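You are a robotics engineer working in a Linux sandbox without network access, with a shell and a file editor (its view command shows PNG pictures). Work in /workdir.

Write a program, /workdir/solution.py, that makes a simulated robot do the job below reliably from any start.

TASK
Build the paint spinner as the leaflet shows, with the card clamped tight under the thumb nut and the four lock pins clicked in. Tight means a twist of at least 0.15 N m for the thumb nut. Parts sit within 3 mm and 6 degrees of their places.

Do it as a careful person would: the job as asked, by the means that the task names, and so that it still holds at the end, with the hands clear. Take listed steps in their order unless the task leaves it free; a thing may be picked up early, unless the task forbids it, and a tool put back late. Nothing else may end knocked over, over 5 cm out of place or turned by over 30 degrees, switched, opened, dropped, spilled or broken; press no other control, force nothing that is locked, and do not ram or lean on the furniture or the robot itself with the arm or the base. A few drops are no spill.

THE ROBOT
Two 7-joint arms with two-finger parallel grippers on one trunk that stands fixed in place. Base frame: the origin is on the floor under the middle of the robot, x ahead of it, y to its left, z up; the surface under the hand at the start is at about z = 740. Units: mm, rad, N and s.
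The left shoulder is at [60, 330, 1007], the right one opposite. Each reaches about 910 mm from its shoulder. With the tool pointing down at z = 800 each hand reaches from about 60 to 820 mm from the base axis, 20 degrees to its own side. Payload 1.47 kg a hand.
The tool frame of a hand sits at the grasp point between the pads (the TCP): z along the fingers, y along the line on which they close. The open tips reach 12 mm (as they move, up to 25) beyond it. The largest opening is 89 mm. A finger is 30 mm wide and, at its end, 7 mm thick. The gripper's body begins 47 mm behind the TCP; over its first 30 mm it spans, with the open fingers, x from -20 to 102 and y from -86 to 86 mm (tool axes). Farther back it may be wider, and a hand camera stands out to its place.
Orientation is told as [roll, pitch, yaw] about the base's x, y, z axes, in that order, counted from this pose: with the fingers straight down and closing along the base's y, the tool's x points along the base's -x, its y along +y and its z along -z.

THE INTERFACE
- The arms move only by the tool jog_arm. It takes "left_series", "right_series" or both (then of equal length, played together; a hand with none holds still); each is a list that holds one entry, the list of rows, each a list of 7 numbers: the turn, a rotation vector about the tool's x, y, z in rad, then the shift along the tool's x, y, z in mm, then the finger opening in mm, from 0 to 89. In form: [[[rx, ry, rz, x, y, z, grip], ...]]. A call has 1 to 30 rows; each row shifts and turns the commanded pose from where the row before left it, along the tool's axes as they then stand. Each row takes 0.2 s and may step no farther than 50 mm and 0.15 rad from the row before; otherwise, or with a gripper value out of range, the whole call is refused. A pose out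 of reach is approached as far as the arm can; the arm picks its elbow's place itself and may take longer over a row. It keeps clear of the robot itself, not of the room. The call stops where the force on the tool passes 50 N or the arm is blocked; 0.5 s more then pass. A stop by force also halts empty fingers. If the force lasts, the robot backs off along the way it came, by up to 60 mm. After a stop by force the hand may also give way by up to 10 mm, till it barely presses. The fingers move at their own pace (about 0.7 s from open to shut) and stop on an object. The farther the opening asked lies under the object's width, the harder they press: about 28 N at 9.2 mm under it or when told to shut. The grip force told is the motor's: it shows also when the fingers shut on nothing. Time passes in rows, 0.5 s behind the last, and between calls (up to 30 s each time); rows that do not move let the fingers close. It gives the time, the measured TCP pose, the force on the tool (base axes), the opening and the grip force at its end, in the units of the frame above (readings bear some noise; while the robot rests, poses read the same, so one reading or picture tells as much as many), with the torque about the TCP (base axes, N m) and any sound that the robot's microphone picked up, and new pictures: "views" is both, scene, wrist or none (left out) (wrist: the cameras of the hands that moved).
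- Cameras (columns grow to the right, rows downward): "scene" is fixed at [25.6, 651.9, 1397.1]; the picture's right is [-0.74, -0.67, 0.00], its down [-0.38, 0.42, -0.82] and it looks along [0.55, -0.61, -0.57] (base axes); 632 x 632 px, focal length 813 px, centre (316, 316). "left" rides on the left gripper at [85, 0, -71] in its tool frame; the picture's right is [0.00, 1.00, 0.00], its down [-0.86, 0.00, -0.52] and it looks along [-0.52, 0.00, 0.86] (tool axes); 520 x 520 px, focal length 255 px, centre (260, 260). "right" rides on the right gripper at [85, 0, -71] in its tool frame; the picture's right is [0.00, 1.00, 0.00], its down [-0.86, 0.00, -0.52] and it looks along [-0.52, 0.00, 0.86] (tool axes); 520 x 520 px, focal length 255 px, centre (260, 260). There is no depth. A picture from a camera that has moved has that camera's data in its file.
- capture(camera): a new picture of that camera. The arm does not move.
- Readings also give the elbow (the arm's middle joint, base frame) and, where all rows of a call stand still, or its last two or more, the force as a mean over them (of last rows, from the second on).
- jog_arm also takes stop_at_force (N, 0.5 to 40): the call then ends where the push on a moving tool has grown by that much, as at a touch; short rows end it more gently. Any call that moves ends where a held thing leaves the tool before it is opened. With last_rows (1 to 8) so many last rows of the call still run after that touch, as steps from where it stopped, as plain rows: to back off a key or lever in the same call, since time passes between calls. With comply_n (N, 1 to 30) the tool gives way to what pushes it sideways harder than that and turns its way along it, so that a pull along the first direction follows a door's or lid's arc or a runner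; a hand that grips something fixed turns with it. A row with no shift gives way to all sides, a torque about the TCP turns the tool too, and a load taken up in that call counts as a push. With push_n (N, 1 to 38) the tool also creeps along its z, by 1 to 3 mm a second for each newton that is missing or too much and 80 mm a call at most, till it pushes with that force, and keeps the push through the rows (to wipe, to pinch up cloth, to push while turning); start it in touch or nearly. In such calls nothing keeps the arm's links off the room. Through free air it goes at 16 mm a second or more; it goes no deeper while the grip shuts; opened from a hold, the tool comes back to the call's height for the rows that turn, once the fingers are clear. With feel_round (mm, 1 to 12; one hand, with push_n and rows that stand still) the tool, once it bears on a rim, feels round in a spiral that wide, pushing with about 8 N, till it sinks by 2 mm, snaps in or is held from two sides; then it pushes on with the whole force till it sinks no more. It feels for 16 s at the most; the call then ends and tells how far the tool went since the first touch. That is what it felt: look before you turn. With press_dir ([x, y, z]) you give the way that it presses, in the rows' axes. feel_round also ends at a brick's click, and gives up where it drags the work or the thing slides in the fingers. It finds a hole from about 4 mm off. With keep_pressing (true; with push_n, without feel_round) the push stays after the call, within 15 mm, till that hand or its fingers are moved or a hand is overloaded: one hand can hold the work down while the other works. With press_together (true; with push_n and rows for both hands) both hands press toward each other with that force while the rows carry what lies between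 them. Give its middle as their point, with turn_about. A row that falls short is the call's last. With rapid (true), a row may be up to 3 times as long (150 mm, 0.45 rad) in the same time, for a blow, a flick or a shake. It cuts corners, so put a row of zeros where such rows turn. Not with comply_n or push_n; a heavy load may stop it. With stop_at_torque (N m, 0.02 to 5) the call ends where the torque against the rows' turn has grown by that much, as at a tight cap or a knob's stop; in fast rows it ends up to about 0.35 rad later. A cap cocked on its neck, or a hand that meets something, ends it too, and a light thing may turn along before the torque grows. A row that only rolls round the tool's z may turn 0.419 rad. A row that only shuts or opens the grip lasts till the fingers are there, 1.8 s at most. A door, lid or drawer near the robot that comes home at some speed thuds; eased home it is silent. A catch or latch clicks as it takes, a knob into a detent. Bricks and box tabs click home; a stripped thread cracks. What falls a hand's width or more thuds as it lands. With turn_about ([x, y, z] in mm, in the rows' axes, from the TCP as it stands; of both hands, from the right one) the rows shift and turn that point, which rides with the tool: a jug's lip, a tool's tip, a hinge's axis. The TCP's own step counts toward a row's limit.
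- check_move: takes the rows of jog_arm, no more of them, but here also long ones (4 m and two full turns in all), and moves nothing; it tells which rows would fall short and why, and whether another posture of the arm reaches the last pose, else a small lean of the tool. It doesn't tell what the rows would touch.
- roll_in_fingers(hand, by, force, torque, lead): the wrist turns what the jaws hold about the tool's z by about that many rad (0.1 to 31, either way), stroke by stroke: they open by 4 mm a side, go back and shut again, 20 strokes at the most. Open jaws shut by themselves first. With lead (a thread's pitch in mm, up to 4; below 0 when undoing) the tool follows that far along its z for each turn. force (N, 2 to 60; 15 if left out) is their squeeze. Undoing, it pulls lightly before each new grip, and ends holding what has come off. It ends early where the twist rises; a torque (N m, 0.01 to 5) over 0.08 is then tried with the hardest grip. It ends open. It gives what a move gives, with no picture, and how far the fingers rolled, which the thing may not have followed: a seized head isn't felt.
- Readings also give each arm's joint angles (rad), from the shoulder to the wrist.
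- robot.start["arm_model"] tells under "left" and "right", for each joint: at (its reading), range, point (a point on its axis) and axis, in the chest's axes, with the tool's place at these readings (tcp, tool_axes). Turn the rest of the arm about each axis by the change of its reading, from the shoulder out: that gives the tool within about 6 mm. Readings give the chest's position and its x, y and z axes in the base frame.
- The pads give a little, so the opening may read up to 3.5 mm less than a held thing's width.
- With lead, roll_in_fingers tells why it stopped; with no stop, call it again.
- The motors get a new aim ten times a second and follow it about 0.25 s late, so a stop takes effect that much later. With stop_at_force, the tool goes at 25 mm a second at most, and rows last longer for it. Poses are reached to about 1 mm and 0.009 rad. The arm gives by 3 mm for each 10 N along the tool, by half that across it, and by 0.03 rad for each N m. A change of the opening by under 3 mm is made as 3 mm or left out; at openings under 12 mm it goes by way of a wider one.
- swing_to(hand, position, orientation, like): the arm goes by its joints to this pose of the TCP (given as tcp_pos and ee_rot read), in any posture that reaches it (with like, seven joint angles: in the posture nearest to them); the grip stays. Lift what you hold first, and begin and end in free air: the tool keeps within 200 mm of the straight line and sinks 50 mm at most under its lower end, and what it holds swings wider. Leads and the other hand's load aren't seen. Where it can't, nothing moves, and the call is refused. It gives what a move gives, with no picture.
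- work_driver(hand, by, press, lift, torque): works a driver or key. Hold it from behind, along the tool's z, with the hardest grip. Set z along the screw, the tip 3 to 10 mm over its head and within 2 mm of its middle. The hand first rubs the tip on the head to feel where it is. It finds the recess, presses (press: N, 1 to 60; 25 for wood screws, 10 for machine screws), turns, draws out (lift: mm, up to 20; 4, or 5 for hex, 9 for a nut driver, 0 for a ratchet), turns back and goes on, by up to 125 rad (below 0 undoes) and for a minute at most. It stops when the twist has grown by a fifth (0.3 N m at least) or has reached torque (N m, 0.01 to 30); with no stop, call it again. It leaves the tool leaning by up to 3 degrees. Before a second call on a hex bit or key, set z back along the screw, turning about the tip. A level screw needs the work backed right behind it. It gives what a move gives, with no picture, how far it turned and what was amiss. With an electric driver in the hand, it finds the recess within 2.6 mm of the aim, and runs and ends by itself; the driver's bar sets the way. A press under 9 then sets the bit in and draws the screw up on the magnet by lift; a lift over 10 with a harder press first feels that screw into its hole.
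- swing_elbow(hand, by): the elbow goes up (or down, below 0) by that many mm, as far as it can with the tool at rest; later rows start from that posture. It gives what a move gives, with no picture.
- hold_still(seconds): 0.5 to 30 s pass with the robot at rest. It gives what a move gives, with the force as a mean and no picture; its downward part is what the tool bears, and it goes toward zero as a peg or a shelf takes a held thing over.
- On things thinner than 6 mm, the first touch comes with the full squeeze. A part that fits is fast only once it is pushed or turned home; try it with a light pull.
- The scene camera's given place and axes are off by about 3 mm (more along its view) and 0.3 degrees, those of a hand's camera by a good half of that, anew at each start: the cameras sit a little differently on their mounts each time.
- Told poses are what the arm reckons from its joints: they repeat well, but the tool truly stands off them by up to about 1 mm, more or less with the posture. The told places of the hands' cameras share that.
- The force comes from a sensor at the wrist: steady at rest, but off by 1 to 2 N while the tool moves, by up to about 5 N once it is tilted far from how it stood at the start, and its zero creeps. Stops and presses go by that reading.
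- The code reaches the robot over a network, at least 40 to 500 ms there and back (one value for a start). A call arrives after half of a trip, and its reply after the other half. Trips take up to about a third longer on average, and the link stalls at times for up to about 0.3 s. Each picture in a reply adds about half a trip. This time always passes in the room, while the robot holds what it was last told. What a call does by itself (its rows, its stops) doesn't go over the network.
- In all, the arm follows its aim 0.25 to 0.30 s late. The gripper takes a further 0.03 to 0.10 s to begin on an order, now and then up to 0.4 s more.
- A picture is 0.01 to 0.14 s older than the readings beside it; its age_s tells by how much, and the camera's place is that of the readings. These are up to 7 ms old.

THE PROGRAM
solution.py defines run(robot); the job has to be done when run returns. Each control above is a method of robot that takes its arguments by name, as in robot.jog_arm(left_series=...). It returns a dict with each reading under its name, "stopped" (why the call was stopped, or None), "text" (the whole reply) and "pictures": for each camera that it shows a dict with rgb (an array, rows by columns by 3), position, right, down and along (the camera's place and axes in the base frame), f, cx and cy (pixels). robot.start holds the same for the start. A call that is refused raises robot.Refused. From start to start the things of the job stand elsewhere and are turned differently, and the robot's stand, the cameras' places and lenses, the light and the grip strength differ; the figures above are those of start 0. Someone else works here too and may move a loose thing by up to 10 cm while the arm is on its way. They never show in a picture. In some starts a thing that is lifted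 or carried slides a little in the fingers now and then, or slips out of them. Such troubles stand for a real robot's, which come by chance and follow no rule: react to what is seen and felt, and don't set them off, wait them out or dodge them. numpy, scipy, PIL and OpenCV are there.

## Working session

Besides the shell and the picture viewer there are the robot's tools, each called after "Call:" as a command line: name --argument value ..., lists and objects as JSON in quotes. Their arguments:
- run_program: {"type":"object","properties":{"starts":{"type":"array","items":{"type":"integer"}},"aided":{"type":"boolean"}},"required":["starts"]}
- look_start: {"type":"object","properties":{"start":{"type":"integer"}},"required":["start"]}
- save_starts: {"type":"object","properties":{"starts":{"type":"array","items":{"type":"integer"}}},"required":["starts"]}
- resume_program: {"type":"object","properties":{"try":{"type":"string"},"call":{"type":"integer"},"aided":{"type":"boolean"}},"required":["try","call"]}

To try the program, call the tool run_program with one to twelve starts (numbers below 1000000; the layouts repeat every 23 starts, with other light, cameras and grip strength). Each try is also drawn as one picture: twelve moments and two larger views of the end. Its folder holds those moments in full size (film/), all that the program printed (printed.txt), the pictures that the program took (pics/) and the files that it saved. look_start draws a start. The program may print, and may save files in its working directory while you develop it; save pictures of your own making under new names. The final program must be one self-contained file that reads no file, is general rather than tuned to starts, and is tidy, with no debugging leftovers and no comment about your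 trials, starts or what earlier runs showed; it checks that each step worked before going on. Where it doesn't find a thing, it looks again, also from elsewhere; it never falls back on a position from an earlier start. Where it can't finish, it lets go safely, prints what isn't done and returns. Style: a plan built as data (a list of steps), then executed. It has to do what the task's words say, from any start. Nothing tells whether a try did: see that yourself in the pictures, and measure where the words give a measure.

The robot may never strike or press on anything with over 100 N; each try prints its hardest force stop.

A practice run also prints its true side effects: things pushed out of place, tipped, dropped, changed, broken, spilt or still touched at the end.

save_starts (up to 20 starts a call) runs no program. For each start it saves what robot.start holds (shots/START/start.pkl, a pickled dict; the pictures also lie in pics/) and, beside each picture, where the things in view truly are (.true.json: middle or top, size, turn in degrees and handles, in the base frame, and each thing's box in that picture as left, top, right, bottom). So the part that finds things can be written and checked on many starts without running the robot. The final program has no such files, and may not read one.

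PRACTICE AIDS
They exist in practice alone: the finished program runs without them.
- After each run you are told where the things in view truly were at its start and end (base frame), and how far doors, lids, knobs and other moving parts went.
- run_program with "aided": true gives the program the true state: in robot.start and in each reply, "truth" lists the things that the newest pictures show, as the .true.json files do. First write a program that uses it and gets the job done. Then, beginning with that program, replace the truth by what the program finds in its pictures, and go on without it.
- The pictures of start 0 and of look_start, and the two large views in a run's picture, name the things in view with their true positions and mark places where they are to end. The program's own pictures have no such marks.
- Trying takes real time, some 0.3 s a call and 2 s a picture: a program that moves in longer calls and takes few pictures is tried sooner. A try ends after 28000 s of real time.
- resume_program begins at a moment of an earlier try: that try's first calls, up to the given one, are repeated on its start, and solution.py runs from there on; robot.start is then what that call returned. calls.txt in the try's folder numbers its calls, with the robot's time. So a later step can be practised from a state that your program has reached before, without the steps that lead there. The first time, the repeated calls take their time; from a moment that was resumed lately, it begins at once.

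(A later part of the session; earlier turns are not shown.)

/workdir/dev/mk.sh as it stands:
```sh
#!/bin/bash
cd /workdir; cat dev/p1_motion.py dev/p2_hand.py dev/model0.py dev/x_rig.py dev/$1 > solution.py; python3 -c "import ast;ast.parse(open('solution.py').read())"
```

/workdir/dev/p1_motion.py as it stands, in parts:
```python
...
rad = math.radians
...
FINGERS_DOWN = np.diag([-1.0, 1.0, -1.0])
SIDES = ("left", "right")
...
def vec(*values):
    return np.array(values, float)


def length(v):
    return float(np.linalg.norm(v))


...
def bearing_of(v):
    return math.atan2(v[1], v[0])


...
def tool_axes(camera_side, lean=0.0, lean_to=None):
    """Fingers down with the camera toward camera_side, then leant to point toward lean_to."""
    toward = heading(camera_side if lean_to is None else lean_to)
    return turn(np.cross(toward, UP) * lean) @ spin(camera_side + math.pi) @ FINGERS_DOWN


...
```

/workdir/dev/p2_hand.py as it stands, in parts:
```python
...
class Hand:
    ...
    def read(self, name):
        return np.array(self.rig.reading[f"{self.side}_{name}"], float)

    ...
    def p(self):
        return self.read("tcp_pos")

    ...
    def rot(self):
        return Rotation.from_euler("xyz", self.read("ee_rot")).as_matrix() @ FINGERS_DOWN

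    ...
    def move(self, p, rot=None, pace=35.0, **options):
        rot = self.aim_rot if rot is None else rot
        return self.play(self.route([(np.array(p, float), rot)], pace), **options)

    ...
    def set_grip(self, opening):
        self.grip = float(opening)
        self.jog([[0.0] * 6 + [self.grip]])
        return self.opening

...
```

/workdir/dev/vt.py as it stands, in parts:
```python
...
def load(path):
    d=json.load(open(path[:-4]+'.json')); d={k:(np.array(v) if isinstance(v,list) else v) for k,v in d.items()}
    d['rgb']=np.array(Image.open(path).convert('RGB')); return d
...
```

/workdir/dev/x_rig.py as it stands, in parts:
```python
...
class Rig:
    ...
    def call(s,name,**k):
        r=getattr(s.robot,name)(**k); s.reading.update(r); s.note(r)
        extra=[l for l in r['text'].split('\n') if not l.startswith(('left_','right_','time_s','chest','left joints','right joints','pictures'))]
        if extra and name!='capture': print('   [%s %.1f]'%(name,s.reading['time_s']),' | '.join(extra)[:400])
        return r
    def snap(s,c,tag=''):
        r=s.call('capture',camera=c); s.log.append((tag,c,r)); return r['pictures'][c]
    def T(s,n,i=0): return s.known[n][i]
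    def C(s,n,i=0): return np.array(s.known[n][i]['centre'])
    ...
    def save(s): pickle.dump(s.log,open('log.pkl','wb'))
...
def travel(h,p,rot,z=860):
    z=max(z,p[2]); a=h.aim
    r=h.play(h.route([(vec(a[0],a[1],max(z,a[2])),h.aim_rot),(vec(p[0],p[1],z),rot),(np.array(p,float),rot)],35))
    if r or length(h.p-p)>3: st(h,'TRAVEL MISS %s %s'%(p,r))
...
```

View /workdir/tmp/a.png

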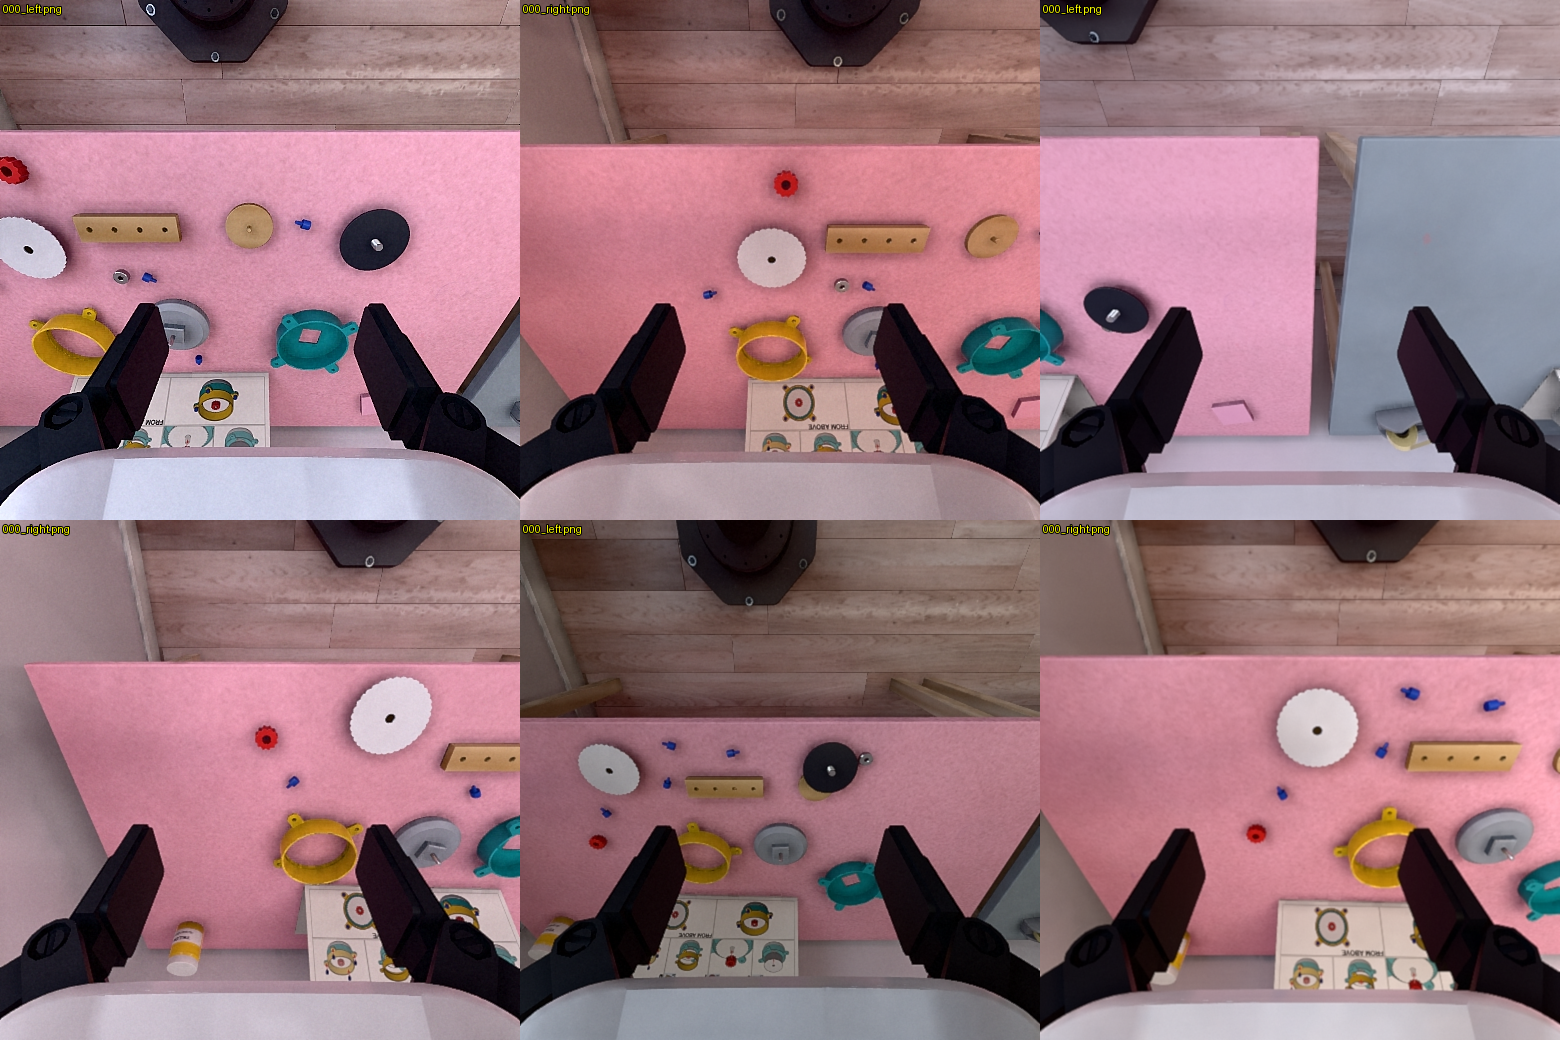

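```bash
cd /workdir && cat > dev/t_cam.py <<'EOF'
import pickle,numpy as np,sys
sys.path.insert(0,'dev')
from p1_motion import *
np.set_printoptions(precision=2,suppress=True,linewidth=170)
for s in range(23):
    d=pickle.load(open(f'shots/{s}/start.pkl','rb'))
    out=[]
    for h in SIDES:
        c=d[h]; R=Rotation.from_euler('xyz',d[h+'_ee_rot']).as_matrix()@FINGERS_DOWN; p=np.array(d[h+'_tcp_pos'])
        out.append(f"{R.T@(np.array(c['position'])-p)} {R.T@np.array(c['along'])} f{c['f']:.0f} p{p.round()} w{d[h+'_grip_width']}")
    print(s,*out)
import json,glob
for f in sorted(glob.glob('shots/*/pics/*.true.json')):
    for t in json.load(open(f))['things']:
        if 'leaflet' in t['name'] or 'jar' in t['name'] or 'paint' in t['name']: print(f[:10],t['name'],t['centre'],t['size'],t['yaw'],t['tilt']); 
EOF
python3 dev/t_cam.py | awk 'NR<=23 || NR%5==0'
```

```text
Traceback (most recent call last):
  File "/workdir/dev/t_cam.py", line 9, in <module>
    c=d[h]; R=Rotation.from_euler('xyz',d[h+'_ee_rot']).as_matrix()@FINGERS_DOWN; p=np.array(d[h+'_tcp_pos'])
      ~^^^
KeyError: 'left'
```

```bash
cd /workdir && python3 -c "
import pickle
for s in (0,1,4):
    d=pickle.load(open(f'shots/{s}/start.pkl','rb')); print(d.keys(), d['pictures'].keys() if 'pictures' in d else None)"; sed -i "s/c=d\[h\];/c=d['pictures'][h];/" dev/t_cam.py; python3 dev/t_cam.py | awk 'NR<=23 || NR%5==0'
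```

```text
dict_keys(['stopped', 'text', 'time_s', 'left_tcp_pos', 'left_ee_rot', 'left_force', 'left_wrist_torque', 'left_grip_width', 'left_gripper_force', 'left_joint angles', 'left_elbow', 'right_tcp_pos', 'right_ee_rot', 'right_force', 'right_wrist_torque', 'right_grip_width', 'right_gripper_force', 'right_joint angles', 'right_elbow', 'chest position', 'chest axes', 'pictures', 'arm_model']) dict_keys(['scene', 'right', 'left'])
dict_keys(['stopped', 'text', 'time_s', 'left_tcp_pos', 'left_ee_rot', 'left_force', 'left_wrist_torque', 'left_grip_width', 'left_gripper_force', 'left_joint angles', 'left_elbow', 'right_tcp_pos', 'right_ee_rot', 'right_force', 'right_wrist_torque', 'right_grip_width', 'right_gripper_force', 'right_joint angles', 'right_elbow', 'chest position', 'chest axes', 'pictures', 'arm_model']) dict_keys(['scene', 'right', 'left'])
dict_keys(['stopped', 'text', 'time_s', 'left_tcp_pos', 'left_ee_rot', 'left_force', 'left_wrist_torque', 'left_grip_width', 'left_gripper_force', 'left_joint angles', 'left_elbow', 'right_tcp_pos', 'right_ee_rot', 'right_force', 'right_wrist_torque', 'right_grip_width', 'right_gripper_force', 'right_joint angles', 'right_elbow', 'chest position', 'chest axes', 'pictures', 'arm_model']) dict_keys(['scene', 'right', 'left'])
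0 [ 86.2    0.03 -71.5 ] [-0.52 -0.    0.86] f255 p[ 441.  141. 1018.] w88.8 [ 85.1  -0.1 -71.3] [-0.52 -0.    0.86] f255 p[ 422. -191. 1017.] w88.8
1 [ 84.56   0.74 -71.37] [-0.52 -0.    0.86] f255 p[ 391.   31. 1093.] w89.0 [ 85.5  -0.1 -72. ] [-0.52 -0.    0.86] f255 p[ 416. -385. 1091.] w89.0
2 [ 86.    -0.37 -71.3 ] [-0.52  0.    0.86] f255 p[ 450.  109. 1023.] w88.8 [ 85.    0.1 -71.4] [-0.52 -0.    0.86] f255 p[ 459. -404. 1024.] w88.8
3 [ 85.96  -0.87 -71.27] [-0.52  0.    0.86] f255 p[ 496.  304. 1012.] w88.8 [ 85.    -0.07 -71.5 ] [-0.52 -0.    0.86] f255 p[ 432. -168. 1073.] w88.8
4 [ 85.9  -0.1 -71.3] [-0.52  0.    0.86] f255 p[ 482.  627. 1004.] w88.8 [ 85.04  -0.08 -71.23] [-0.52  0.    0.86] f255 p[ 473. -350. 1020.] w88.8
5 [ 85.6   0.7 -71.3] [-0.52 -0.    0.86] f255 p[ 452.  100. 1024.] w88.8 [ 85.04  -0.1  -71.23] [-0.52 -0.    0.86] f255 p[ 405. -339. 1092.] w88.8
6 [ 84.    0.7 -71.4] [-0.52  0.    0.86] f255 p[ 442.  137. 1021.] w88.8 [ 85.1   0.1 -71.7] [-0.52  0.    0.86] f255 p[ 437. -249. 1052.] w88.8
7 [ 84.73  -0.74 -71.58] [-0.52  0.    0.86] f255 p[ 417.  202. 1028.] w88.8 [ 85.2   0.2 -71.5] [-0.52  0.    0.86] f255 p[ 429. -174. 1005.] w88.8
8 [ 85.9    0.53 -71.1 ] [-0.52  0.    0.86] f255 p[ 410.  214. 1039.] w88.7 [ 85.3  -0.1 -71.5] [-0.52  0.    0.86] f255 p[ 414. -207. 1075.] w88.7
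9 [ 84.6   -0.67 -71.4 ] [-0.52  0.    0.86] f255 p[ 420.  195. 1010.] w88.9 [ 85.2   0.  -71.5] [-0.52 -0.    0.86] f255 p[ 430. -172. 1026.] w88.9
10 [ 84.5   0.6 -71.4] [-0.52  0.    0.86] f255 p[ 436.  155. 1057.] w88.8 [ 85.1   0.  -71.3] [-0.52  0.    0.86] f255 p[ 403. -227. 1088.] w88.8
11 [ 85.16  -1.04 -71.47] [-0.52  0.    0.86] f255 p[ 440.  146. 1028.] w88.8 [ 85.1   0.2 -71.5] [-0.52 -0.    0.86] f255 p[ 419. -198. 1084.] w88.8
12 [ 84.6  -1.  -71.3] [-0.52  0.    0.86] f255 p[ 381.   92. 1067.] w88.8 [ 85.1   0.  -71.6] [-0.52  0.    0.86] f255 p[ 403. -228. 1051.] w88.8
13 [ 85.43   1.26 -71.59] [-0.52  0.    0.86] f255 p[ 430.  173. 1010.] w88.8 [ 85.34  -0.24 -72.03] [-0.52  0.    0.86] f255 p[ 395. -240. 1074.] w88.8
14 [ 86.1   -0.43 -71.3 ] [-0.52 -0.    0.86] f255 p[ 378.  105. 1090.] w88.8 [ 85.2  -0.3 -71.5] [-0.52 -0.    0.86] f255 p[ 485. -224. 1003.] w88.8
15 [ 85.1  -1.  -71.5] [-0.52 -0.    0.86] f255 p[ 419.  196. 1075.] w88.9 [ 85.02   0.14 -71.75] [-0.52  0.    0.86] f255 p[ 487. -287. 1003.] w88.9
16 [ 84.44  -1.3  -71.43] [-0.52  0.    0.86] f255 p[ 384.  259. 1090.] w88.7 [ 84.86   0.3  -71.87] [-0.52  0.    0.86] f255 p[ 363. -146. 1086.] w88.7
17 [ 84.   -0.7 -71.5] [-0.52 -0.    0.86] f255 p[ 428.  177. 1080.] w88.9 [ 85.3    0.41 -71.7 ] [-0.52 -0.    0.86] f255 p[ 379. -102. 1084.] w88.9
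18 [ 84.    0.4 -71.5] [-0.52 -0.    0.86] f255 p[ 459.  233. 1080.] w88.8 [ 85.1    0.06 -71.6 ] [-0.52 -0.    0.86] f255 p[ 422. -189. 1010.] w88.8
19 [ 84.2   -0.27 -71.1 ] [-0.52  0.    0.86] f255 p[ 377.  576. 1067.] w88.8 [ 85.03   0.12 -71.39] [-0.52  0.    0.86] f255 p[ 391. -248. 1094.] w88.8
20 [ 85.5   0.9 -71.3] [-0.52 -0.    0.86] f255 p[ 450.  110. 1023.] w88.9 [ 85.4   -0.07 -71.6 ] [-0.52 -0.    0.86] f255 p[ 404. -225. 1054.] w88.9
21 [ 84.1  -0.9 -71.5] [-0.52  0.    0.86] f255 p[ 439.  146. 1056.] w88.8 [ 85.01   0.19 -71.94] [-0.52  0.    0.86] f255 p[ 403. -229. 1093.] w88.8
22 [ 84.16  -0.01 -71.47] [-0.52  0.    0.86] f255 p[ 435.  158. 1028.] w88.9 [ 85.53   0.07 -71.29] [-0.52  0.    0.86] f255 p[ 416. -204. 1024.] w88.9
```

```bash
cd /workdir && cat > dev/t_cam2.py <<'EOF'
import pickle,numpy as np,sys
sys.path.insert(0,'dev')
from p1_motion import *
np.set_printoptions(precision=2,suppress=True,linewidth=170)
for run in ('007_start0','014_start0','015_start0'):
  for tag,h,d in pickle.load(open(f'runs/{run}/log.pkl','rb')):
    if h=='scene': continue
    c=d['pictures'][h]
    if h+'_ee_rot' not in d: print(d.keys()); continue
    R=Rotation.from_euler('xyz',d[h+'_ee_rot']).as_matrix()@FINGERS_DOWN; p=np.array(d[h+'_tcp_pos'])
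    print(h,tag,R.T@(np.array(c['position'])-p),1000*R.T@np.array(c['along']),1000*R.T@np.array(c['right']),c.get('age_s'))
print(d.keys(),c.keys())
EOF
python3 dev/t_cam2.py | sort | cut -c1-150; grep -ho '"name": "[a-z ]*"' shots/*/pics/*.true.json | sort | uniq -c
```

```text
dict_keys(['stopped', 'text', 'taken', 'truth', 'pictures'])
dict_keys(['stopped', 'text', 'taken', 'truth', 'pictures'])
dict_keys(['stopped', 'text', 'taken', 'truth', 'pictures'])
dict_keys(['stopped', 'text', 'taken', 'truth', 'pictures'])
dict_keys(['stopped', 'text', 'taken', 'truth', 'pictures'])
dict_keys(['stopped', 'text', 'taken', 'truth', 'pictures'])
dict_keys(['stopped', 'text', 'taken', 'truth', 'pictures'])
dict_keys(['stopped', 'text', 'taken', 'truth', 'pictures'])
dict_keys(['stopped', 'text', 'taken', 'truth', 'pictures'])
dict_keys(['stopped', 'text', 'taken', 'truth', 'pictures'])
dict_keys(['stopped', 'text', 'taken', 'truth', 'pictures'])
dict_keys(['stopped', 'text', 'taken', 'truth', 'pictures'])
dict_keys(['stopped', 'text', 'taken', 'truth', 'pictures'])
dict_keys(['stopped', 'text', 'taken', 'truth', 'pictures'])
dict_keys(['stopped', 'text', 'taken', 'truth', 'pictures'])
dict_keys(['stopped', 'text', 'taken', 'truth', 'pictures'])
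dict_keys(['stopped', 'text', 'taken', 'truth', 'pictures'])
dict_keys(['stopped', 'text', 'taken', 'truth', 'pictures'])
dict_keys(['stopped', 'text', 'taken', 'truth', 'pictures'])
dict_keys(['stopped', 'text', 'taken', 'truth', 'pictures'])
dict_keys(['stopped', 'text', 'taken', 'truth', 'pictures'])
dict_keys(['stopped', 'text', 'taken', 'truth', 'pictures'])
dict_keys(['stopped', 'text', 'taken', 'truth', 'pictures'])
dict_keys(['stopped', 'text', 'taken', 'truth', 'pictures'])
dict_keys(['stopped', 'text', 'taken', 'truth', 'pictures'])
dict_keys(['stopped', 'text', 'taken', 'truth', 'pictures'])
dict_keys(['stopped', 'text', 'taken', 'truth', 'pictures'])
dict_keys(['stopped', 'text', 'taken', 'truth', 'pictures'])
dict_keys(['stopped', 'text', 'taken', 'truth', 'pictures'])
dict_keys(['stopped', 'text', 'taken', 'truth', 'pictures'])
dict_keys(['stopped', 'text', 'taken', 'truth', 'pictures'])
dict_keys(['stopped', 'text', 'taken', 'truth', 'pictures'])
dict_keys(['stopped', 'text', 'taken', 'truth', 'pictures'])
dict_keys(['stopped', 'text', 'taken', 'truth', 'pictures'])
dict_keys(['stopped', 'text', 'taken', 'truth', 'pictures'])
dict_keys(['stopped', 'text', 'taken', 'truth', 'pictures'])
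dict_keys(['stopped', 'text', 'taken', 'truth', 'pictures'])
dict_keys(['stopped', 'text', 'taken', 'truth', 'pictures'])
dict_keys(['stopped', 'text', 'taken', 'truth', 'pictures'])
dict_keys(['stopped', 'text', 'taken', 'truth', 'pictures'])
dict_keys(['stopped', 'text', 'taken', 'truth', 'pictures'])
dict_keys(['stopped', 'text', 'taken', 'truth', 'pictures'])
dict_keys(['stopped', 'text', 'taken', 'truth', 'pictures']) dict_keys(['position', 'right', 'down', 'along', 'f', 'cx', 'cy', 'age_s', 'rgb'])
     66 "name": "card rest"
     69 "name": "drip tub"
    273 "name": "lock pin"
     63 "name": "pin holder"
     63 "name": "platter rest"
     69 "name": "spin card"
     69 "name": "spinner base"
     69 "name": "spinner platter"
     69 "name": "splash collar"
     69 "name": "thrust bearing"
     69 "name": "thumb nut"
```

```bash
cd /workdir && python3 - <<'EOF'
import re
s=open('dev/x_rig.py').read()
s=s.replace("r=s.call('capture',camera=c); s.log.append((tag,c,r)); return r['pictures'][c]",
"r=s.call('capture',camera=c); r=dict(r); r['hands']={k:(h.p,h.rot,h.opening) for k,h in s.hands.items()}; s.log.append((tag,c,r)); return r['pictures'][c]")
open('dev/x_rig.py','w').write(s)
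EOF
cat > dev/e13.py <<'EOF'
def run(robot):
    g=Rig(robot); L,R=g.hands['left'],g.hands['right']
    for h,s in ((L,1),(R,-1)):
        travel(h,vec(470,s*260,1020),tool_axes(0,rad(12)),1020)
    for h,s in ((L,1),(R,-1)):
        g.snap(h.side,'near')
        h.move(vec(660,s*220,1020),tool_axes(0,rad(28))); g.snap(h.side,'far')
        h.move(vec(450,s*330,960),tool_axes(0))
    print(g.known.keys()); print(g.known.get('spinner leaflet'))
    rng=np.random.default_rng(int(L.p[0]*100))
    todo=[(n,0) for n in ('spinner base','drip tub','thrust bearing','spinner platter','spin card','thumb nut','splash collar')]+[('lock pin',0),('lock pin',2)]
    for h in (L,R):
        h.set_grip(50)
        for n,i in todo:
            if n not in g.known or i>=len(g.known[n]): continue
            c=g.C(n,i)
            if (c[1]>0)!=(h is L): continue
            az=bearing_of(c-h.chain.shoulder); far=length((c-h.chain.shoulder)[:2])
            lean=max(0,(far-660)/220); rot=tool_axes(az+rng.uniform(-1.5,1.5),lean,az)
            tip=vec(c[0],c[1],815); p=tip-rot[:,2]*24
            travel(h,p,rot,870); g.snap(h.side,n)
        travel(h,vec(450,330 if h is L else -330,900),tool_axes(0),900)
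    g.save()
EOF
dev/mk.sh e13.py
```

```text
(no output)
```

Call:
run_program --starts '[0,1,2,3,4,5,6,7,8,9,10,11]' --aided true

```text
start 0: the program ran to its end; ended at 56 s after 32 calls; force stops 0; side effects: none; picture: runs/016_start0/film.png
truly, at the start (base frame, mm): spinner base middle [703.0, -13.0, 768.0], turned -8.0 degrees; drip tub middle [736.0, 238.0, 755.0], turned -9.0 degrees; thrust bearing middle [594.0, -88.0, 745.0], turned -36.0 degrees; spinner platter middle [525.0, 309.0, 757.0], turned 142.0 degrees; spin card middle [536.0, -204.0, 759.0], turned -71.0 degrees; splash collar middle [743.0, -207.0, 759.0], turned -75.0 degrees; thumb nut middle [425.0, -183.0, 747.0], turned -18.0 degrees; lock pin middle [597.0, -41.0, 747.0], turned 59.0 degrees; lock pin middle [804.0, 14.0, 747.0], turned -4.0 degrees; lock pin middle [611.0, -310.0, 747.0], turned 108.0 degrees; lock pin middle [499.0, 202.0, 747.0], turned -105.0 degrees; platter rest middle [505.0, 125.0, 749.0], turned -90.0 degrees; card rest middle [536.0, -204.0, 749.0], turned -71.0 degrees; pin holder middle [505.0, -50.0, 748.0], turned -90.0 degrees
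truly, at the end (base frame, mm): spinner base middle [703.0, -13.0, 768.0], turned -8.0 degrees; drip tub middle [736.0, 238.0, 755.0], turned -9.0 degrees; thrust bearing middle [594.0, -88.0, 745.0], turned -36.0 degrees; spinner platter middle [525.0, 309.0, 757.0], turned 142.0 degrees; spin card middle [536.0, -204.0, 759.0], turned -71.0 degrees; splash collar middle [743.0, -207.0, 759.0], turned -75.0 degrees; thumb nut middle [425.0, -183.0, 747.0], turned -18.0 degrees; lock pin middle [597.0, -41.0, 747.0], turned 59.0 degrees; lock pin middle [611.0, -310.0, 747.0], turned 108.0 degrees; lock pin middle [499.0, 202.0, 747.0], turned -105.0 degrees; card rest middle [536.0, -204.0, 749.0], turned -71.0 degrees; platter rest middle [505.0, 125.0, 749.0], turned -90.0 degrees; pin holder middle [505.0, -50.0, 748.0], turned -90.0 degrees
dict_keys(['spinner base', 'drip tub', 'thrust bearing', 'spinner platter', 'spin card', 'splash collar', 'thumb nut', 'lock pin', 'platter rest', 'card rest', 'pin holder', 'spinner leaflet'])
[{'name': 'spinner leaflet', 'centre': [946.0, -50.0, 873.0], 'size': [420.0, 193.0, 265.0], 'yaw': -89.0, 'tilt': 0, 'foot_top_z': [740.0, 1005.0]}]

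start 1: the program ran to its end; ended at 63 s after 32 calls; force stops 0; side effects: none; picture: runs/016_start1/film.png
truly, at the start (base frame, mm): spinner base middle [663.0, -125.0, 768.0], turned -176.0 degrees; drip tub middle [706.0, 91.0, 755.0], turned 66.0 degrees; thrust bearing middle [562.0, -40.0, 745.0], turned -128.0 degrees; spinner platter middle [507.0, 226.0, 757.0], turned -31.0 degrees; spin card middle [511.0, -272.0, 759.0], turned -86.0 degrees; splash collar middle [726.0, -357.0, 759.0], turned -179.0 degrees; thumb nut middle [417.0, -256.0, 747.0], turned -31.0 degrees; lock pin middle [702.0, -28.0, 747.0], turned -72.0 degrees; lock pin middle [487.0, 9.0, 747.0], turned -47.0 degrees; lock pin middle [606.0, -473.0, 747.0], turned 133.0 degrees; lock pin middle [573.0, -414.0, 747.0], turned 152.0 degrees; platter rest middle [505.0, 75.0, 749.0], turned -90.0 degrees; card rest middle [511.0, -272.0, 749.0], turned -86.0 degrees; pin holder middle [505.0, -100.0, 748.0], turned -90.0 degrees
truly, at the end (base frame, mm): spinner base middle [663.0, -125.0, 768.0], turned -176.0 degrees; drip tub middle [706.0, 91.0, 755.0], turned 66.0 degrees; thrust bearing middle [562.0, -40.0, 745.0], turned -128.0 degrees; spinner platter middle [530.0, 147.0, 757.0], turned -31.0 degrees; spin card middle [511.0, -272.0, 759.0], turned -86.0 degrees; splash collar middle [726.0, -357.0, 759.0], turned -179.0 degrees; thumb nut middle [417.0, -256.0, 747.0], turned -31.0 degrees; lock pin middle [702.0, -28.0, 747.0], turned -72.0 degrees; lock pin middle [487.0, 9.0, 747.0], turned -47.0 degrees; lock pin middle [606.0, -473.0, 747.0], turned 133.0 degrees; lock pin middle [573.0, -414.0, 747.0], turned 152.0 degrees; card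 rest middle [511.0, -272.0, 749.0], turned -86.0 degrees; pin holder middle [505.0, -100.0, 748.0], turned -90.0 degrees; platter rest middle [505.0, 75.0, 749.0], turned -90.0 degrees
dict_keys(['spinner base', 'drip tub', 'thrust bearing', 'spinner platter', 'spin card', 'splash collar', 'thumb nut', 'lock pin', 'platter rest', 'card rest', 'pin holder', 'sticky notes', 'spinner leaflet'])
[{'name': 'spinner leaflet', 'centre': [934.0, -207.0, 873.0], 'size': [420.0, 193.0, 265.0], 'yaw': -96.0, 'tilt': 0, 'foot_top_z': [740.0, 1005.0]}]

start 2: the program ran to its end; ended at 68 s after 32 calls; force stops 0; side effects: none; picture: runs/016_start2/film.png
truly, at the start (base frame, mm): spinner base middle [683.0, -37.0, 768.0], turned 179.0 degrees; drip tub middle [650.0, 194.0, 755.0], turned 92.0 degrees; thrust bearing middle [451.0, -145.0, 745.0], turned 70.0 degrees; spinner platter middle [457.0, 127.0, 758.0], turned -112.0 degrees; spin card middle [494.0, -241.0, 759.0], turned -87.0 degrees; splash collar middle [577.0, -412.0, 759.0], turned -48.0 degrees; thumb nut middle [664.0, -144.0, 747.0], turned 18.0 degrees; lock pin middle [457.0, 295.0, 747.0], turned 97.0 degrees; lock pin middle [591.0, -152.0, 747.0], turned -16.0 degrees; lock pin middle [419.0, -99.0, 747.0], turned 8.0 degrees; lock pin middle [615.0, -213.0, 747.0], turned 2.0 degrees; platter rest middle [505.0, 125.0, 749.0], turned -90.0 degrees; pin holder middle [505.0, -50.0, 748.0], turned -90.0 degrees; card rest middle [494.0, -241.0, 749.0], turned -87.0 degrees
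truly, at the end (base frame, mm): spinner base middle [683.0, -37.0, 768.0], turned 179.0 degrees; drip tub middle [650.0, 194.0, 755.0], turned 92.0 degrees; thrust bearing middle [451.0, -145.0, 745.0], turned 70.0 degrees; spinner platter middle [457.0, 127.0, 758.0], turned -112.0 degrees; spin card middle [494.0, -241.0, 759.0], turned -87.0 degrees; splash collar middle [577.0, -412.0, 759.0], turned -48.0 degrees; thumb nut middle [664.0, -144.0, 747.0], turned 18.0 degrees; lock pin middle [457.0, 295.0, 747.0], turned 97.0 degrees; lock pin middle [419.0, -99.0, 747.0], turned 8.0 degrees; lock pin middle [615.0, -213.0, 747.0], turned 2.0 degrees; card rest middle [494.0, -241.0, 749.0], turned -87.0 degrees; platter rest middle [505.0, 125.0, 749.0], turned -90.0 degrees; pin holder middle [505.0, -50.0, 748.0], turned -90.0 degrees
dict_keys(['spinner base', 'drip tub', 'thrust bearing', 'spinner platter', 'spin card', 'splash collar', 'thumb nut', 'lock pin', 'platter rest', 'pin holder', 'card rest', 'spinner leaflet'])
[{'name': 'spinner leaflet', 'centre': [899.0, -44.0, 873.0], 'size': [420.0, 193.0, 265.0], 'yaw': -90.0, 'tilt': 0, 'foot_top_z': [740.0, 1005.0]}]

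start 3: the program ran to its end; ended at 60 s after 32 calls; force stops 0; side effects: none; picture: runs/016_start3/film.png
truly, at the start (base frame, mm): spinner base middle [607.0, 115.0, 768.0], turned -11.0 degrees; drip tub middle [703.0, 304.0, 755.0], turned 2.0 degrees; thrust bearing middle [575.0, 447.0, 745.0], turned 50.0 degrees; spinner platter middle [499.0, 383.0, 757.0], turned 90.0 degrees; spin card middle [475.0, -138.0, 759.0], turned -118.0 degrees; splash collar middle [658.0, -142.0, 759.0], turned -32.0 degrees; thumb nut middle [526.0, -66.0, 747.0], turned -161.0 degrees; lock pin middle [383.0, 213.0, 747.0], turned 134.0 degrees; lock pin middle [368.0, -270.0, 747.0], turned 7.0 degrees; lock pin middle [708.0, 107.0, 747.0], turned -7.0 degrees; lock pin middle [393.0, 87.0, 747.0], turned -147.0 degrees; platter rest middle [455.0, 225.0, 749.0], turned -90.0 degrees; card rest middle [475.0, -138.0, 749.0], turned -118.0 degrees; pin holder middle [455.0, 50.0, 748.0], turned -90.0 degrees
truly, at the end (base frame, mm): spinner base middle [607.0, 115.0, 768.0], turned -11.0 degrees; drip tub middle [703.0, 304.0, 755.0], turned 2.0 degrees; spinner platter middle [499.0, 383.0, 757.0], turned 90.0 degrees; spin card middle [475.0, -138.0, 759.0], turned -118.0 degrees; splash collar middle [658.0, -142.0, 759.0], turned -32.0 degrees; thumb nut middle [526.0, -66.0, 747.0], turned -161.0 degrees; lock pin middle [383.0, 213.0, 747.0], turned 134.0 degrees; lock pin middle [368.0, -270.0, 747.0], turned 7.0 degrees; lock pin middle [708.0, 107.0, 747.0], turned -7.0 degrees; lock pin middle [393.0, 87.0, 747.0], turned -147.0 degrees; platter rest middle [455.0, 225.0, 749.0], turned -90.0 degrees; card rest middle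 [475.0, -138.0, 749.0], turned -118.0 degrees; pin holder middle [455.0, 50.0, 748.0], turned -90.0 degrees
dict_keys(['spinner base', 'drip tub', 'thrust bearing', 'spinner platter', 'spin card', 'splash collar', 'thumb nut', 'lock pin', 'platter rest', 'card rest', 'pin holder', 'spinner leaflet', 'paint pot'])
[{'name': 'spinner leaflet', 'centre': [895.0, -32.0, 873.0], 'size': [420.0, 193.0, 265.0], 'yaw': -85.0, 'tilt': 0, 'foot_top_z': [740.0, 1005.0]}]

start 4: the program ran to its end; ended at 61 s after 32 calls; force stops 0; side effects: none; picture: runs/016_start4/film.png
truly, at the start (base frame, mm): spinner base middle [732.0, -47.0, 768.0], turned 76.0 degrees; drip tub middle [734.0, 129.0, 755.0], turned -94.0 degrees; thrust bearing middle [729.0, 290.0, 745.0], turned 140.0 degrees; spinner platter middle [687.0, 325.0, 757.0], turned -81.0 degrees; spin card middle [494.0, -178.0, 759.0], turned -69.0 degrees; splash collar middle [742.0, -245.0, 759.0], turned 169.0 degrees; thumb nut middle [525.0, -341.0, 747.0], turned -138.0 degrees; lock pin middle [616.0, -3.0, 747.0], turned -146.0 degrees; lock pin middle [618.0, 148.0, 747.0], turned -31.0 degrees; lock pin middle [602.0, -299.0, 747.0], turned -40.0 degrees; card rest middle [494.0, -178.0, 749.0], turned -69.0 degrees
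truly, at the end (base frame, mm): spinner base middle [732.0, -47.0, 768.0], turned 76.0 degrees; drip tub middle [734.0, 129.0, 755.0], turned -94.0 degrees; thrust bearing middle [729.0, 290.0, 745.0], turned 140.0 degrees; spinner platter middle [687.0, 325.0, 757.0], turned -81.0 degrees; spin card middle [494.0, -178.0, 759.0], turned -69.0 degrees; splash collar middle [742.0, -245.0, 759.0], turned 169.0 degrees; thumb nut middle [525.0, -341.0, 747.0], turned -138.0 degrees; lock pin middle [481.0, 254.0, 747.0], turned 41.0 degrees; lock pin middle [616.0, -3.0, 747.0], turned -146.0 degrees; lock pin middle [618.0, 148.0, 747.0], turned -31.0 degrees; lock pin middle [602.0, -299.0, 747.0], turned -40.0 degrees; card rest middle [494.0, -178.0, 749.0], turned -69.0 degrees; platter rest middle [555.0, 175.0, 749.0], turned -90.0 degrees; pin holder middle [555.0, 0.0, 748.0], turned -90.0 degrees
dict_keys(['spinner base', 'drip tub', 'thrust bearing', 'spinner platter', 'spin card', 'splash collar', 'thumb nut', 'lock pin', 'card rest', 'platter rest', 'pin holder', 'spinner leaflet'])
[{'name': 'spinner leaflet', 'centre': [960.0, -49.0, 873.0], 'size': [420.0, 193.0, 265.0], 'yaw': -92.0, 'tilt': 0, 'foot_top_z': [740.0, 1005.0]}]

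start 5: the program ran to its end; ended at 60 s after 32 calls; force stops 0; side effects: none; picture: runs/016_start5/film.png
truly, at the start (base frame, mm): spinner base middle [596.0, -44.0, 768.0], turned 3.0 degrees; drip tub middle [621.0, 243.0, 755.0], turned 11.0 degrees; thrust bearing middle [383.0, 8.0, 745.0], turned -171.0 degrees; spinner platter middle [443.0, 322.0, 757.0], turned -15.0 degrees; spin card middle [421.0, -261.0, 759.0], turned -79.0 degrees; splash collar middle [624.0, -287.0, 759.0], turned 127.0 degrees; thumb nut middle [393.0, -119.0, 747.0], turned -172.0 degrees; lock pin middle [653.0, 135.0, 747.0], turned 107.0 degrees; lock pin middle [611.0, 138.0, 747.0], turned -177.0 degrees; lock pin middle [379.0, -45.0, 747.0], turned 61.0 degrees; lock pin middle [515.0, -416.0, 747.0], turned -65.0 degrees; platter rest middle [455.0, 125.0, 749.0], turned -90.0 degrees; pin holder middle [455.0, -50.0, 748.0], turned -90.0 degrees; card rest middle [421.0, -261.0, 749.0], turned -79.0 degrees
truly, at the end (base frame, mm): spinner base middle [596.0, -44.0, 768.0], turned 3.0 degrees; drip tub middle [621.0, 243.0, 755.0], turned 11.0 degrees; thrust bearing middle [383.0, 8.0, 745.0], turned -171.0 degrees; spinner platter middle [443.0, 322.0, 757.0], turned -15.0 degrees; spin card middle [421.0, -261.0, 759.0], turned -79.0 degrees; splash collar middle [624.0, -287.0, 759.0], turned 127.0 degrees; thumb nut middle [393.0, -119.0, 747.0], turned -172.0 degrees; lock pin middle [653.0, 135.0, 747.0], turned 107.0 degrees; lock pin middle [611.0, 138.0, 747.0], turned -177.0 degrees; lock pin middle [379.0, -45.0, 747.0], turned 61.0 degrees; lock pin middle [515.0, -416.0, 747.0], turned -65.0 degrees; card rest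 middle [421.0, -261.0, 749.0], turned -79.0 degrees; platter rest middle [455.0, 125.0, 749.0], turned -90.0 degrees; pin holder middle [455.0, -50.0, 748.0], turned -90.0 degrees
dict_keys(['spinner base', 'drip tub', 'thrust bearing', 'spinner platter', 'spin card', 'splash collar', 'thumb nut', 'lock pin', 'platter rest', 'pin holder', 'card rest', 'spinner leaflet', 'sticky notes'])
[{'name': 'spinner leaflet', 'centre': [867.0, 57.0, 873.0], 'size': [420.0, 193.0, 265.0], 'yaw': -92.0, 'tilt': 0, 'foot_top_z': [740.0, 1005.0]}]

start 6: the program ran to its end; ended at 57 s after 32 calls; force stops 0; side effects: none; picture: runs/016_start6/film.png
truly, at the start (base frame, mm): spinner base middle [657.0, -23.0, 768.0], turned -92.0 degrees; drip tub middle [743.0, 274.0, 755.0], turned 164.0 degrees; thrust bearing middle [506.0, 347.0, 745.0], turned -148.0 degrees; spinner platter middle [542.0, 221.0, 757.0], turned 22.0 degrees; spin card middle [509.0, -241.0, 759.0], turned -78.0 degrees; splash collar middle [681.0, -304.0, 759.0], turned -61.0 degrees; thumb nut middle [462.0, -353.0, 747.0], turned -145.0 degrees; lock pin middle [548.0, -25.0, 747.0], turned 16.0 degrees; lock pin middle [610.0, 87.0, 747.0], turned 17.0 degrees; lock pin middle [439.0, -54.0, 747.0], turned 138.0 degrees; lock pin middle [414.0, -267.0, 747.0], turned 103.0 degrees; platter rest middle [505.0, 125.0, 749.0], turned -90.0 degrees; card rest middle [509.0, -241.0, 749.0], turned -78.0 degrees; pin holder middle [505.0, -50.0, 748.0], turned -90.0 degrees
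truly, at the end (base frame, mm): spinner base middle [657.0, -23.0, 768.0], turned -92.0 degrees; drip tub middle [743.0, 274.0, 755.0], turned 164.0 degrees; spinner platter middle [555.0, 269.0, 757.0], turned 22.0 degrees; spin card middle [509.0, -241.0, 759.0], turned -78.0 degrees; splash collar middle [681.0, -304.0, 759.0], turned -61.0 degrees; thumb nut middle [462.0, -353.0, 747.0], turned -145.0 degrees; lock pin middle [548.0, -25.0, 747.0], turned 16.0 degrees; lock pin middle [610.0, 87.0, 747.0], turned 17.0 degrees; lock pin middle [439.0, -54.0, 747.0], turned 138.0 degrees; lock pin middle [414.0, -267.0, 747.0], turned 103.0 degrees; card rest middle [509.0, -241.0, 749.0], turned -78.0 degrees; platter rest middle [505.0, 125.0, 749.0], turned -90.0 degrees; pin holder middle [505.0, -50.0, 748.0], turned -90.0 degrees
dict_keys(['spinner base', 'drip tub', 'thrust bearing', 'spinner platter', 'spin card', 'splash collar', 'thumb nut', 'lock pin', 'platter rest', 'card rest', 'pin holder', 'spinner leaflet'])
[{'name': 'spinner leaflet', 'centre': [898.0, -110.0, 873.0], 'size': [420.0, 193.0, 265.0], 'yaw': -93.0, 'tilt': 0, 'foot_top_z': [740.0, 1005.0]}]

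start 7: the program ran to its end; ended at 65 s after 32 calls; force stops 0; side effects: none; picture: runs/016_start7/film.png
truly, at the start (base frame, mm): spinner base middle [602.0, 65.0, 768.0], turned -91.0 degrees; drip tub middle [653.0, 231.0, 755.0], turned -14.0 degrees; thrust bearing middle [705.0, 466.0, 745.0], turned -11.0 degrees; spinner platter middle [487.0, 481.0, 757.0], turned -53.0 degrees; spin card middle [457.0, -68.0, 759.0], turned -88.0 degrees; splash collar middle [612.0, -118.0, 759.0], turned -84.0 degrees; thumb nut middle [376.0, -63.0, 747.0], turned 11.0 degrees; lock pin middle [520.0, 173.0, 747.0], turned 25.0 degrees; lock pin middle [425.0, -268.0, 747.0], turned -21.0 degrees; lock pin middle [484.0, -220.0, 747.0], turned -46.0 degrees; lock pin middle [720.0, -18.0, 747.0], turned -54.0 degrees; card rest middle [457.0, -68.0, 749.0], turned -88.0 degrees; platter rest middle [455.0, 275.0, 749.0], turned -90.0 degrees; pin holder middle [455.0, 100.0, 748.0], turned -90.0 degrees
truly, at the end (base frame, mm): spinner base middle [602.0, 65.0, 768.0], turned -91.0 degrees; drip tub middle [653.0, 231.0, 755.0], turned -14.0 degrees; thrust bearing middle [705.0, 466.0, 745.0], turned -11.0 degrees; spinner platter middle [487.0, 481.0, 757.0], turned -53.0 degrees; spin card middle [457.0, -68.0, 759.0], turned -88.0 degrees; splash collar middle [612.0, -118.0, 759.0], turned -84.0 degrees; thumb nut middle [376.0, -63.0, 747.0], turned 11.0 degrees; lock pin middle [520.0, 173.0, 747.0], turned 25.0 degrees; lock pin middle [425.0, -268.0, 747.0], turned -21.0 degrees; lock pin middle [484.0, -220.0, 747.0], turned -46.0 degrees; platter rest middle [455.0, 275.0, 749.0], turned -90.0 degrees; pin holder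 middle [455.0, 100.0, 748.0], turned -90.0 degrees; card rest middle [457.0, -68.0, 749.0], turned -88.0 degrees; spinner leaflet middle [866.0, 187.0, 873.0], turned -91.0 degrees
dict_keys(['spinner base', 'drip tub', 'thrust bearing', 'spinner platter', 'spin card', 'splash collar', 'thumb nut', 'lock pin', 'card rest', 'platter rest', 'pin holder', 'spinner leaflet', 'paint pot'])
[{'name': 'spinner leaflet', 'centre': [866.0, 187.0, 873.0], 'size': [420.0, 193.0, 265.0], 'yaw': -91.0, 'tilt': 0, 'foot_top_z': [740.0, 1005.0]}]
TRAVEL MISS [705. 466. 839.] None left p [705.3 467.8 842.7] aim [705. 466. 839.] w 50.1 F [-0.1  0.4  1.5] T [-0.03 -0.02  0.01] q [-0.11  0.79 -0.15  1.27  0.12  1.09 -0.41] t 33.3

start 8: the program ran to its end; ended at 68 s after 32 calls; force stops 0; side effects: none; picture: runs/016_start8/film.png
truly, at the start (base frame, mm): spinner base middle [660.0, 29.0, 768.0], turned -91.0 degrees; drip tub middle [704.0, 231.0, 755.0], turned 51.0 degrees; thrust bearing middle [628.0, 385.0, 745.0], turned 92.0 degrees; spinner platter middle [516.0, 354.0, 757.0], turned -172.0 degrees; spin card middle [523.0, -137.0, 759.0], turned -101.0 degrees; splash collar middle [793.0, -130.0, 759.0], turned -102.0 degrees; thumb nut middle [586.0, -309.0, 747.0], turned 122.0 degrees; lock pin middle [515.0, 163.0, 747.0], turned -26.0 degrees; lock pin middle [517.0, 28.0, 747.0], turned 88.0 degrees; lock pin middle [459.0, 45.0, 747.0], turned 78.0 degrees; lock pin middle [784.0, 69.0, 747.0], turned -32.0 degrees; platter rest middle [555.0, 225.0, 749.0], turned -90.0 degrees; card rest middle [523.0, -137.0, 749.0], turned -101.0 degrees; pin holder middle [555.0, 50.0, 748.0], turned -90.0 degrees
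truly, at the end (base frame, mm): spinner base middle [660.0, 29.0, 768.0], turned -91.0 degrees; drip tub middle [704.0, 231.0, 755.0], turned 51.0 degrees; thrust bearing middle [628.0, 385.0, 745.0], turned 92.0 degrees; spinner platter middle [516.0, 354.0, 757.0], turned -172.0 degrees; spin card middle [523.0, -137.0, 759.0], turned -101.0 degrees; splash collar middle [793.0, -130.0, 759.0], turned -102.0 degrees; thumb nut middle [586.0, -309.0, 747.0], turned 122.0 degrees; lock pin middle [515.0, 163.0, 747.0], turned -26.0 degrees; lock pin middle [517.0, 28.0, 747.0], turned 88.0 degrees; lock pin middle [459.0, 45.0, 747.0], turned 78.0 degrees; lock pin middle [784.0, 69.0, 747.0], turned -32.0 degrees; platter rest middle [555.0, 225.0, 749.0], turned -90.0 degrees; card rest middle [523.0, -137.0, 749.0], turned -101.0 degrees; pin holder middle [555.0, 50.0, 748.0], turned -90.0 degrees
dict_keys(['spinner base', 'drip tub', 'thrust bearing', 'spinner platter', 'spin card', 'splash collar', 'thumb nut', 'lock pin', 'platter rest', 'card rest', 'pin holder', 'spinner leaflet'])
[{'name': 'spinner leaflet', 'centre': [1010.0, 10.0, 873.0], 'size': [420.0, 193.0, 265.0], 'yaw': -91.0, 'tilt': 0, 'foot_top_z': [740.0, 1005.0]}]

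start 9: the program ran to its end; ended at 57 s after 32 calls; force stops 0; side effects: none; picture: runs/016_start9/film.png
truly, at the start (base frame, mm): spinner base middle [630.0, -44.0, 768.0], turned -174.0 degrees; drip tub middle [657.0, 193.0, 755.0], turned -103.0 degrees; thrust bearing middle [492.0, 289.0, 745.0], turned -75.0 degrees; spinner platter middle [446.0, 102.0, 765.0], turned -90.0 degrees; spin card middle [438.0, -212.0, 759.0], turned -92.0 degrees; splash collar middle [548.0, -497.0, 759.0], turned -140.0 degrees; thumb nut middle [435.0, -327.0, 747.0], turned 133.0 degrees; lock pin middle [749.0, 31.0, 747.0], turned -62.0 degrees; lock pin middle [364.0, 207.0, 747.0], turned -67.0 degrees; lock pin middle [500.0, 177.0, 747.0], turned -171.0 degrees; lock pin middle [649.0, 74.0, 747.0], turned 63.0 degrees; card rest middle [438.0, -212.0, 749.0], turned -92.0 degrees; platter rest middle [446.0, 102.0, 749.0], turned -90.0 degrees; pin holder middle [455.0, -50.0, 748.0], turned -90.0 degrees
truly, at the end (base frame, mm): spinner base middle [630.0, -44.0, 768.0], turned -174.0 degrees; drip tub middle [657.0, 193.0, 755.0], turned -103.0 degrees; thrust bearing middle [492.0, 289.0, 745.0], turned -75.0 degrees; spinner platter middle [446.0, 102.0, 765.0], turned -90.0 degrees; spin card middle [438.0, -212.0, 759.0], turned -92.0 degrees; splash collar middle [548.0, -497.0, 759.0], turned -140.0 degrees; thumb nut middle [435.0, -327.0, 747.0], turned 133.0 degrees; lock pin middle [749.0, 31.0, 747.0], turned -62.0 degrees; lock pin middle [364.0, 207.0, 747.0], turned -67.0 degrees; lock pin middle [500.0, 177.0, 747.0], turned -171.0 degrees; lock pin middle [649.0, 74.0, 747.0], turned 63.0 degrees; card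 rest middle [438.0, -212.0, 749.0], turned -92.0 degrees; platter rest middle [446.0, 102.0, 749.0], turned -90.0 degrees; pin holder middle [455.0, -50.0, 748.0], turned -90.0 degrees
dict_keys(['spinner base', 'drip tub', 'thrust bearing', 'spinner platter', 'spin card', 'splash collar', 'thumb nut', 'lock pin', 'card rest', 'platter rest', 'pin holder', 'spinner leaflet', 'sticky notes'])
[{'name': 'spinner leaflet', 'centre': [903.0, -56.0, 873.0], 'size': [420.0, 193.0, 265.0], 'yaw': -94.0, 'tilt': 0, 'foot_top_z': [740.0, 1005.0]}]

start 10: the program ran to its end; ended at 69 s after 32 calls; force stops 0; side effects: none; picture: runs/016_start10/film.png
truly, at the start (base frame, mm): spinner base middle [610.0, -17.0, 768.0], turned -100.0 degrees; drip tub middle [656.0, 330.0, 755.0], turned -30.0 degrees; thrust bearing middle [603.0, 127.0, 745.0], turned 86.0 degrees; spinner platter middle [481.0, 371.0, 757.0], turned -114.0 degrees; spin card middle [574.0, -212.0, 759.0], turned -97.0 degrees; splash collar middle [751.0, -235.0, 759.0], turned -136.0 degrees; thumb nut middle [430.0, -66.0, 747.0], turned -47.0 degrees; lock pin middle [674.0, 108.0, 747.0], turned 7.0 degrees; lock pin middle [710.0, 72.0, 747.0], turned 26.0 degrees; lock pin middle [719.0, -95.0, 747.0], turned -141.0 degrees; lock pin middle [448.0, 26.0, 747.0], turned 124.0 degrees; platter rest middle [505.0, 175.0, 749.0], turned -90.0 degrees; pin holder middle [505.0, 0.0, 748.0], turned -90.0 degrees; card rest middle [574.0, -212.0, 749.0], turned -97.0 degrees
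truly, at the end (base frame, mm): spinner base middle [610.0, -17.0, 768.0], turned -100.0 degrees; drip tub middle [656.0, 330.0, 755.0], turned -30.0 degrees; thrust bearing middle [603.0, 127.0, 745.0], turned 86.0 degrees; spinner platter middle [481.0, 371.0, 757.0], turned -114.0 degrees; spin card middle [574.0, -212.0, 759.0], turned -97.0 degrees; splash collar middle [751.0, -235.0, 759.0], turned -136.0 degrees; thumb nut middle [430.0, -66.0, 747.0], turned -47.0 degrees; lock pin middle [674.0, 108.0, 747.0], turned 7.0 degrees; lock pin middle [710.0, 72.0, 747.0], turned 26.0 degrees; lock pin middle [719.0, -95.0, 747.0], turned -141.0 degrees; lock pin middle [448.0, 26.0, 747.0], turned 124.0 degrees; platter rest middle [505.0, 175.0, 749.0], turned -90.0 degrees; card rest middle [574.0, -212.0, 749.0], turned -97.0 degrees; pin holder middle [505.0, 0.0, 748.0], turned -90.0 degrees
dict_keys(['spinner base', 'drip tub', 'thrust bearing', 'spinner platter', 'spin card', 'splash collar', 'thumb nut', 'lock pin', 'platter rest', 'pin holder', 'card rest', 'spinner leaflet'])
[{'name': 'spinner leaflet', 'centre': [866.0, 96.0, 873.0], 'size': [420.0, 193.0, 265.0], 'yaw': -89.0, 'tilt': 0, 'foot_top_z': [740.0, 1005.0]}]
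TRAVEL MISS [714.95 -96.44 838.61] None right p [715.7 -94.9 842.4] aim [714.95 -96.44 838.61] w 49.9 F [0.1 0.3 1.1] T [-0.04  0.03  0.01] q [ 0.52  0.79 -0.25  1.32  0.23  0.87 -0.93] t 64.5

start 11: the program ran to its end; ended at 61 s after 32 calls; force stops 0; side effects: none; picture: runs/016_start11/film.png
truly, at the start (base frame, mm): spinner base middle [638.0, 26.0, 768.0], turned -25.0 degrees; drip tub middle [668.0, 390.0, 755.0], turned -141.0 degrees; thrust bearing middle [532.0, 354.0, 745.0], turned 59.0 degrees; spinner platter middle [448.0, 204.0, 757.0], turned 3.0 degrees; spin card middle [564.0, -192.0, 759.0], turned -99.0 degrees; splash collar middle [742.0, -267.0, 759.0], turned 155.0 degrees; thumb nut middle [447.0, -175.0, 747.0], turned -104.0 degrees; lock pin middle [725.0, 149.0, 747.0], turned -102.0 degrees; lock pin middle [694.0, -137.0, 747.0], turned -44.0 degrees; lock pin middle [569.0, 153.0, 747.0], turned 8.0 degrees; lock pin middle [433.0, 5.0, 747.0], turned -82.0 degrees; platter rest middle [505.0, 225.0, 749.0], turned -90.0 degrees; pin holder middle [505.0, 50.0, 748.0], turned -90.0 degrees; card rest middle [564.0, -192.0, 749.0], turned -99.0 degrees
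truly, at the end (base frame, mm): spinner base middle [638.0, 26.0, 768.0], turned -25.0 degrees; drip tub middle [668.0, 390.0, 755.0], turned -141.0 degrees; thrust bearing middle [532.0, 354.0, 745.0], turned 59.0 degrees; spinner platter middle [448.0, 204.0, 757.0], turned 3.0 degrees; spin card middle [564.0, -192.0, 759.0], turned -99.0 degrees; splash collar middle [742.0, -267.0, 759.0], turned 155.0 degrees; thumb nut middle [447.0, -175.0, 747.0], turned -104.0 degrees; lock pin middle [725.0, 149.0, 747.0], turned -102.0 degrees; lock pin middle [694.0, -137.0, 747.0], turned -44.0 degrees; lock pin middle [569.0, 153.0, 747.0], turned 8.0 degrees; lock pin middle [433.0, 5.0, 747.0], turned -82.0 degrees; platter rest middle [505.0, 225.0, 749.0], turned -90.0 degrees; card rest middle [564.0, -192.0, 749.0], turned -99.0 degrees; pin holder middle [505.0, 50.0, 748.0], turned -90.0 degrees
dict_keys(['spinner base', 'drip tub', 'thrust bearing', 'spinner platter', 'spin card', 'splash collar', 'thumb nut', 'lock pin', 'platter rest', 'pin holder', 'card rest', 'spinner leaflet'])
[{'name': 'spinner leaflet', 'centre': [897.0, 146.0, 873.0], 'size': [420.0, 193.0, 265.0], 'yaw': -95.0, 'tilt': 0, 'foot_top_z': [740.0, 1005.0]}]
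```

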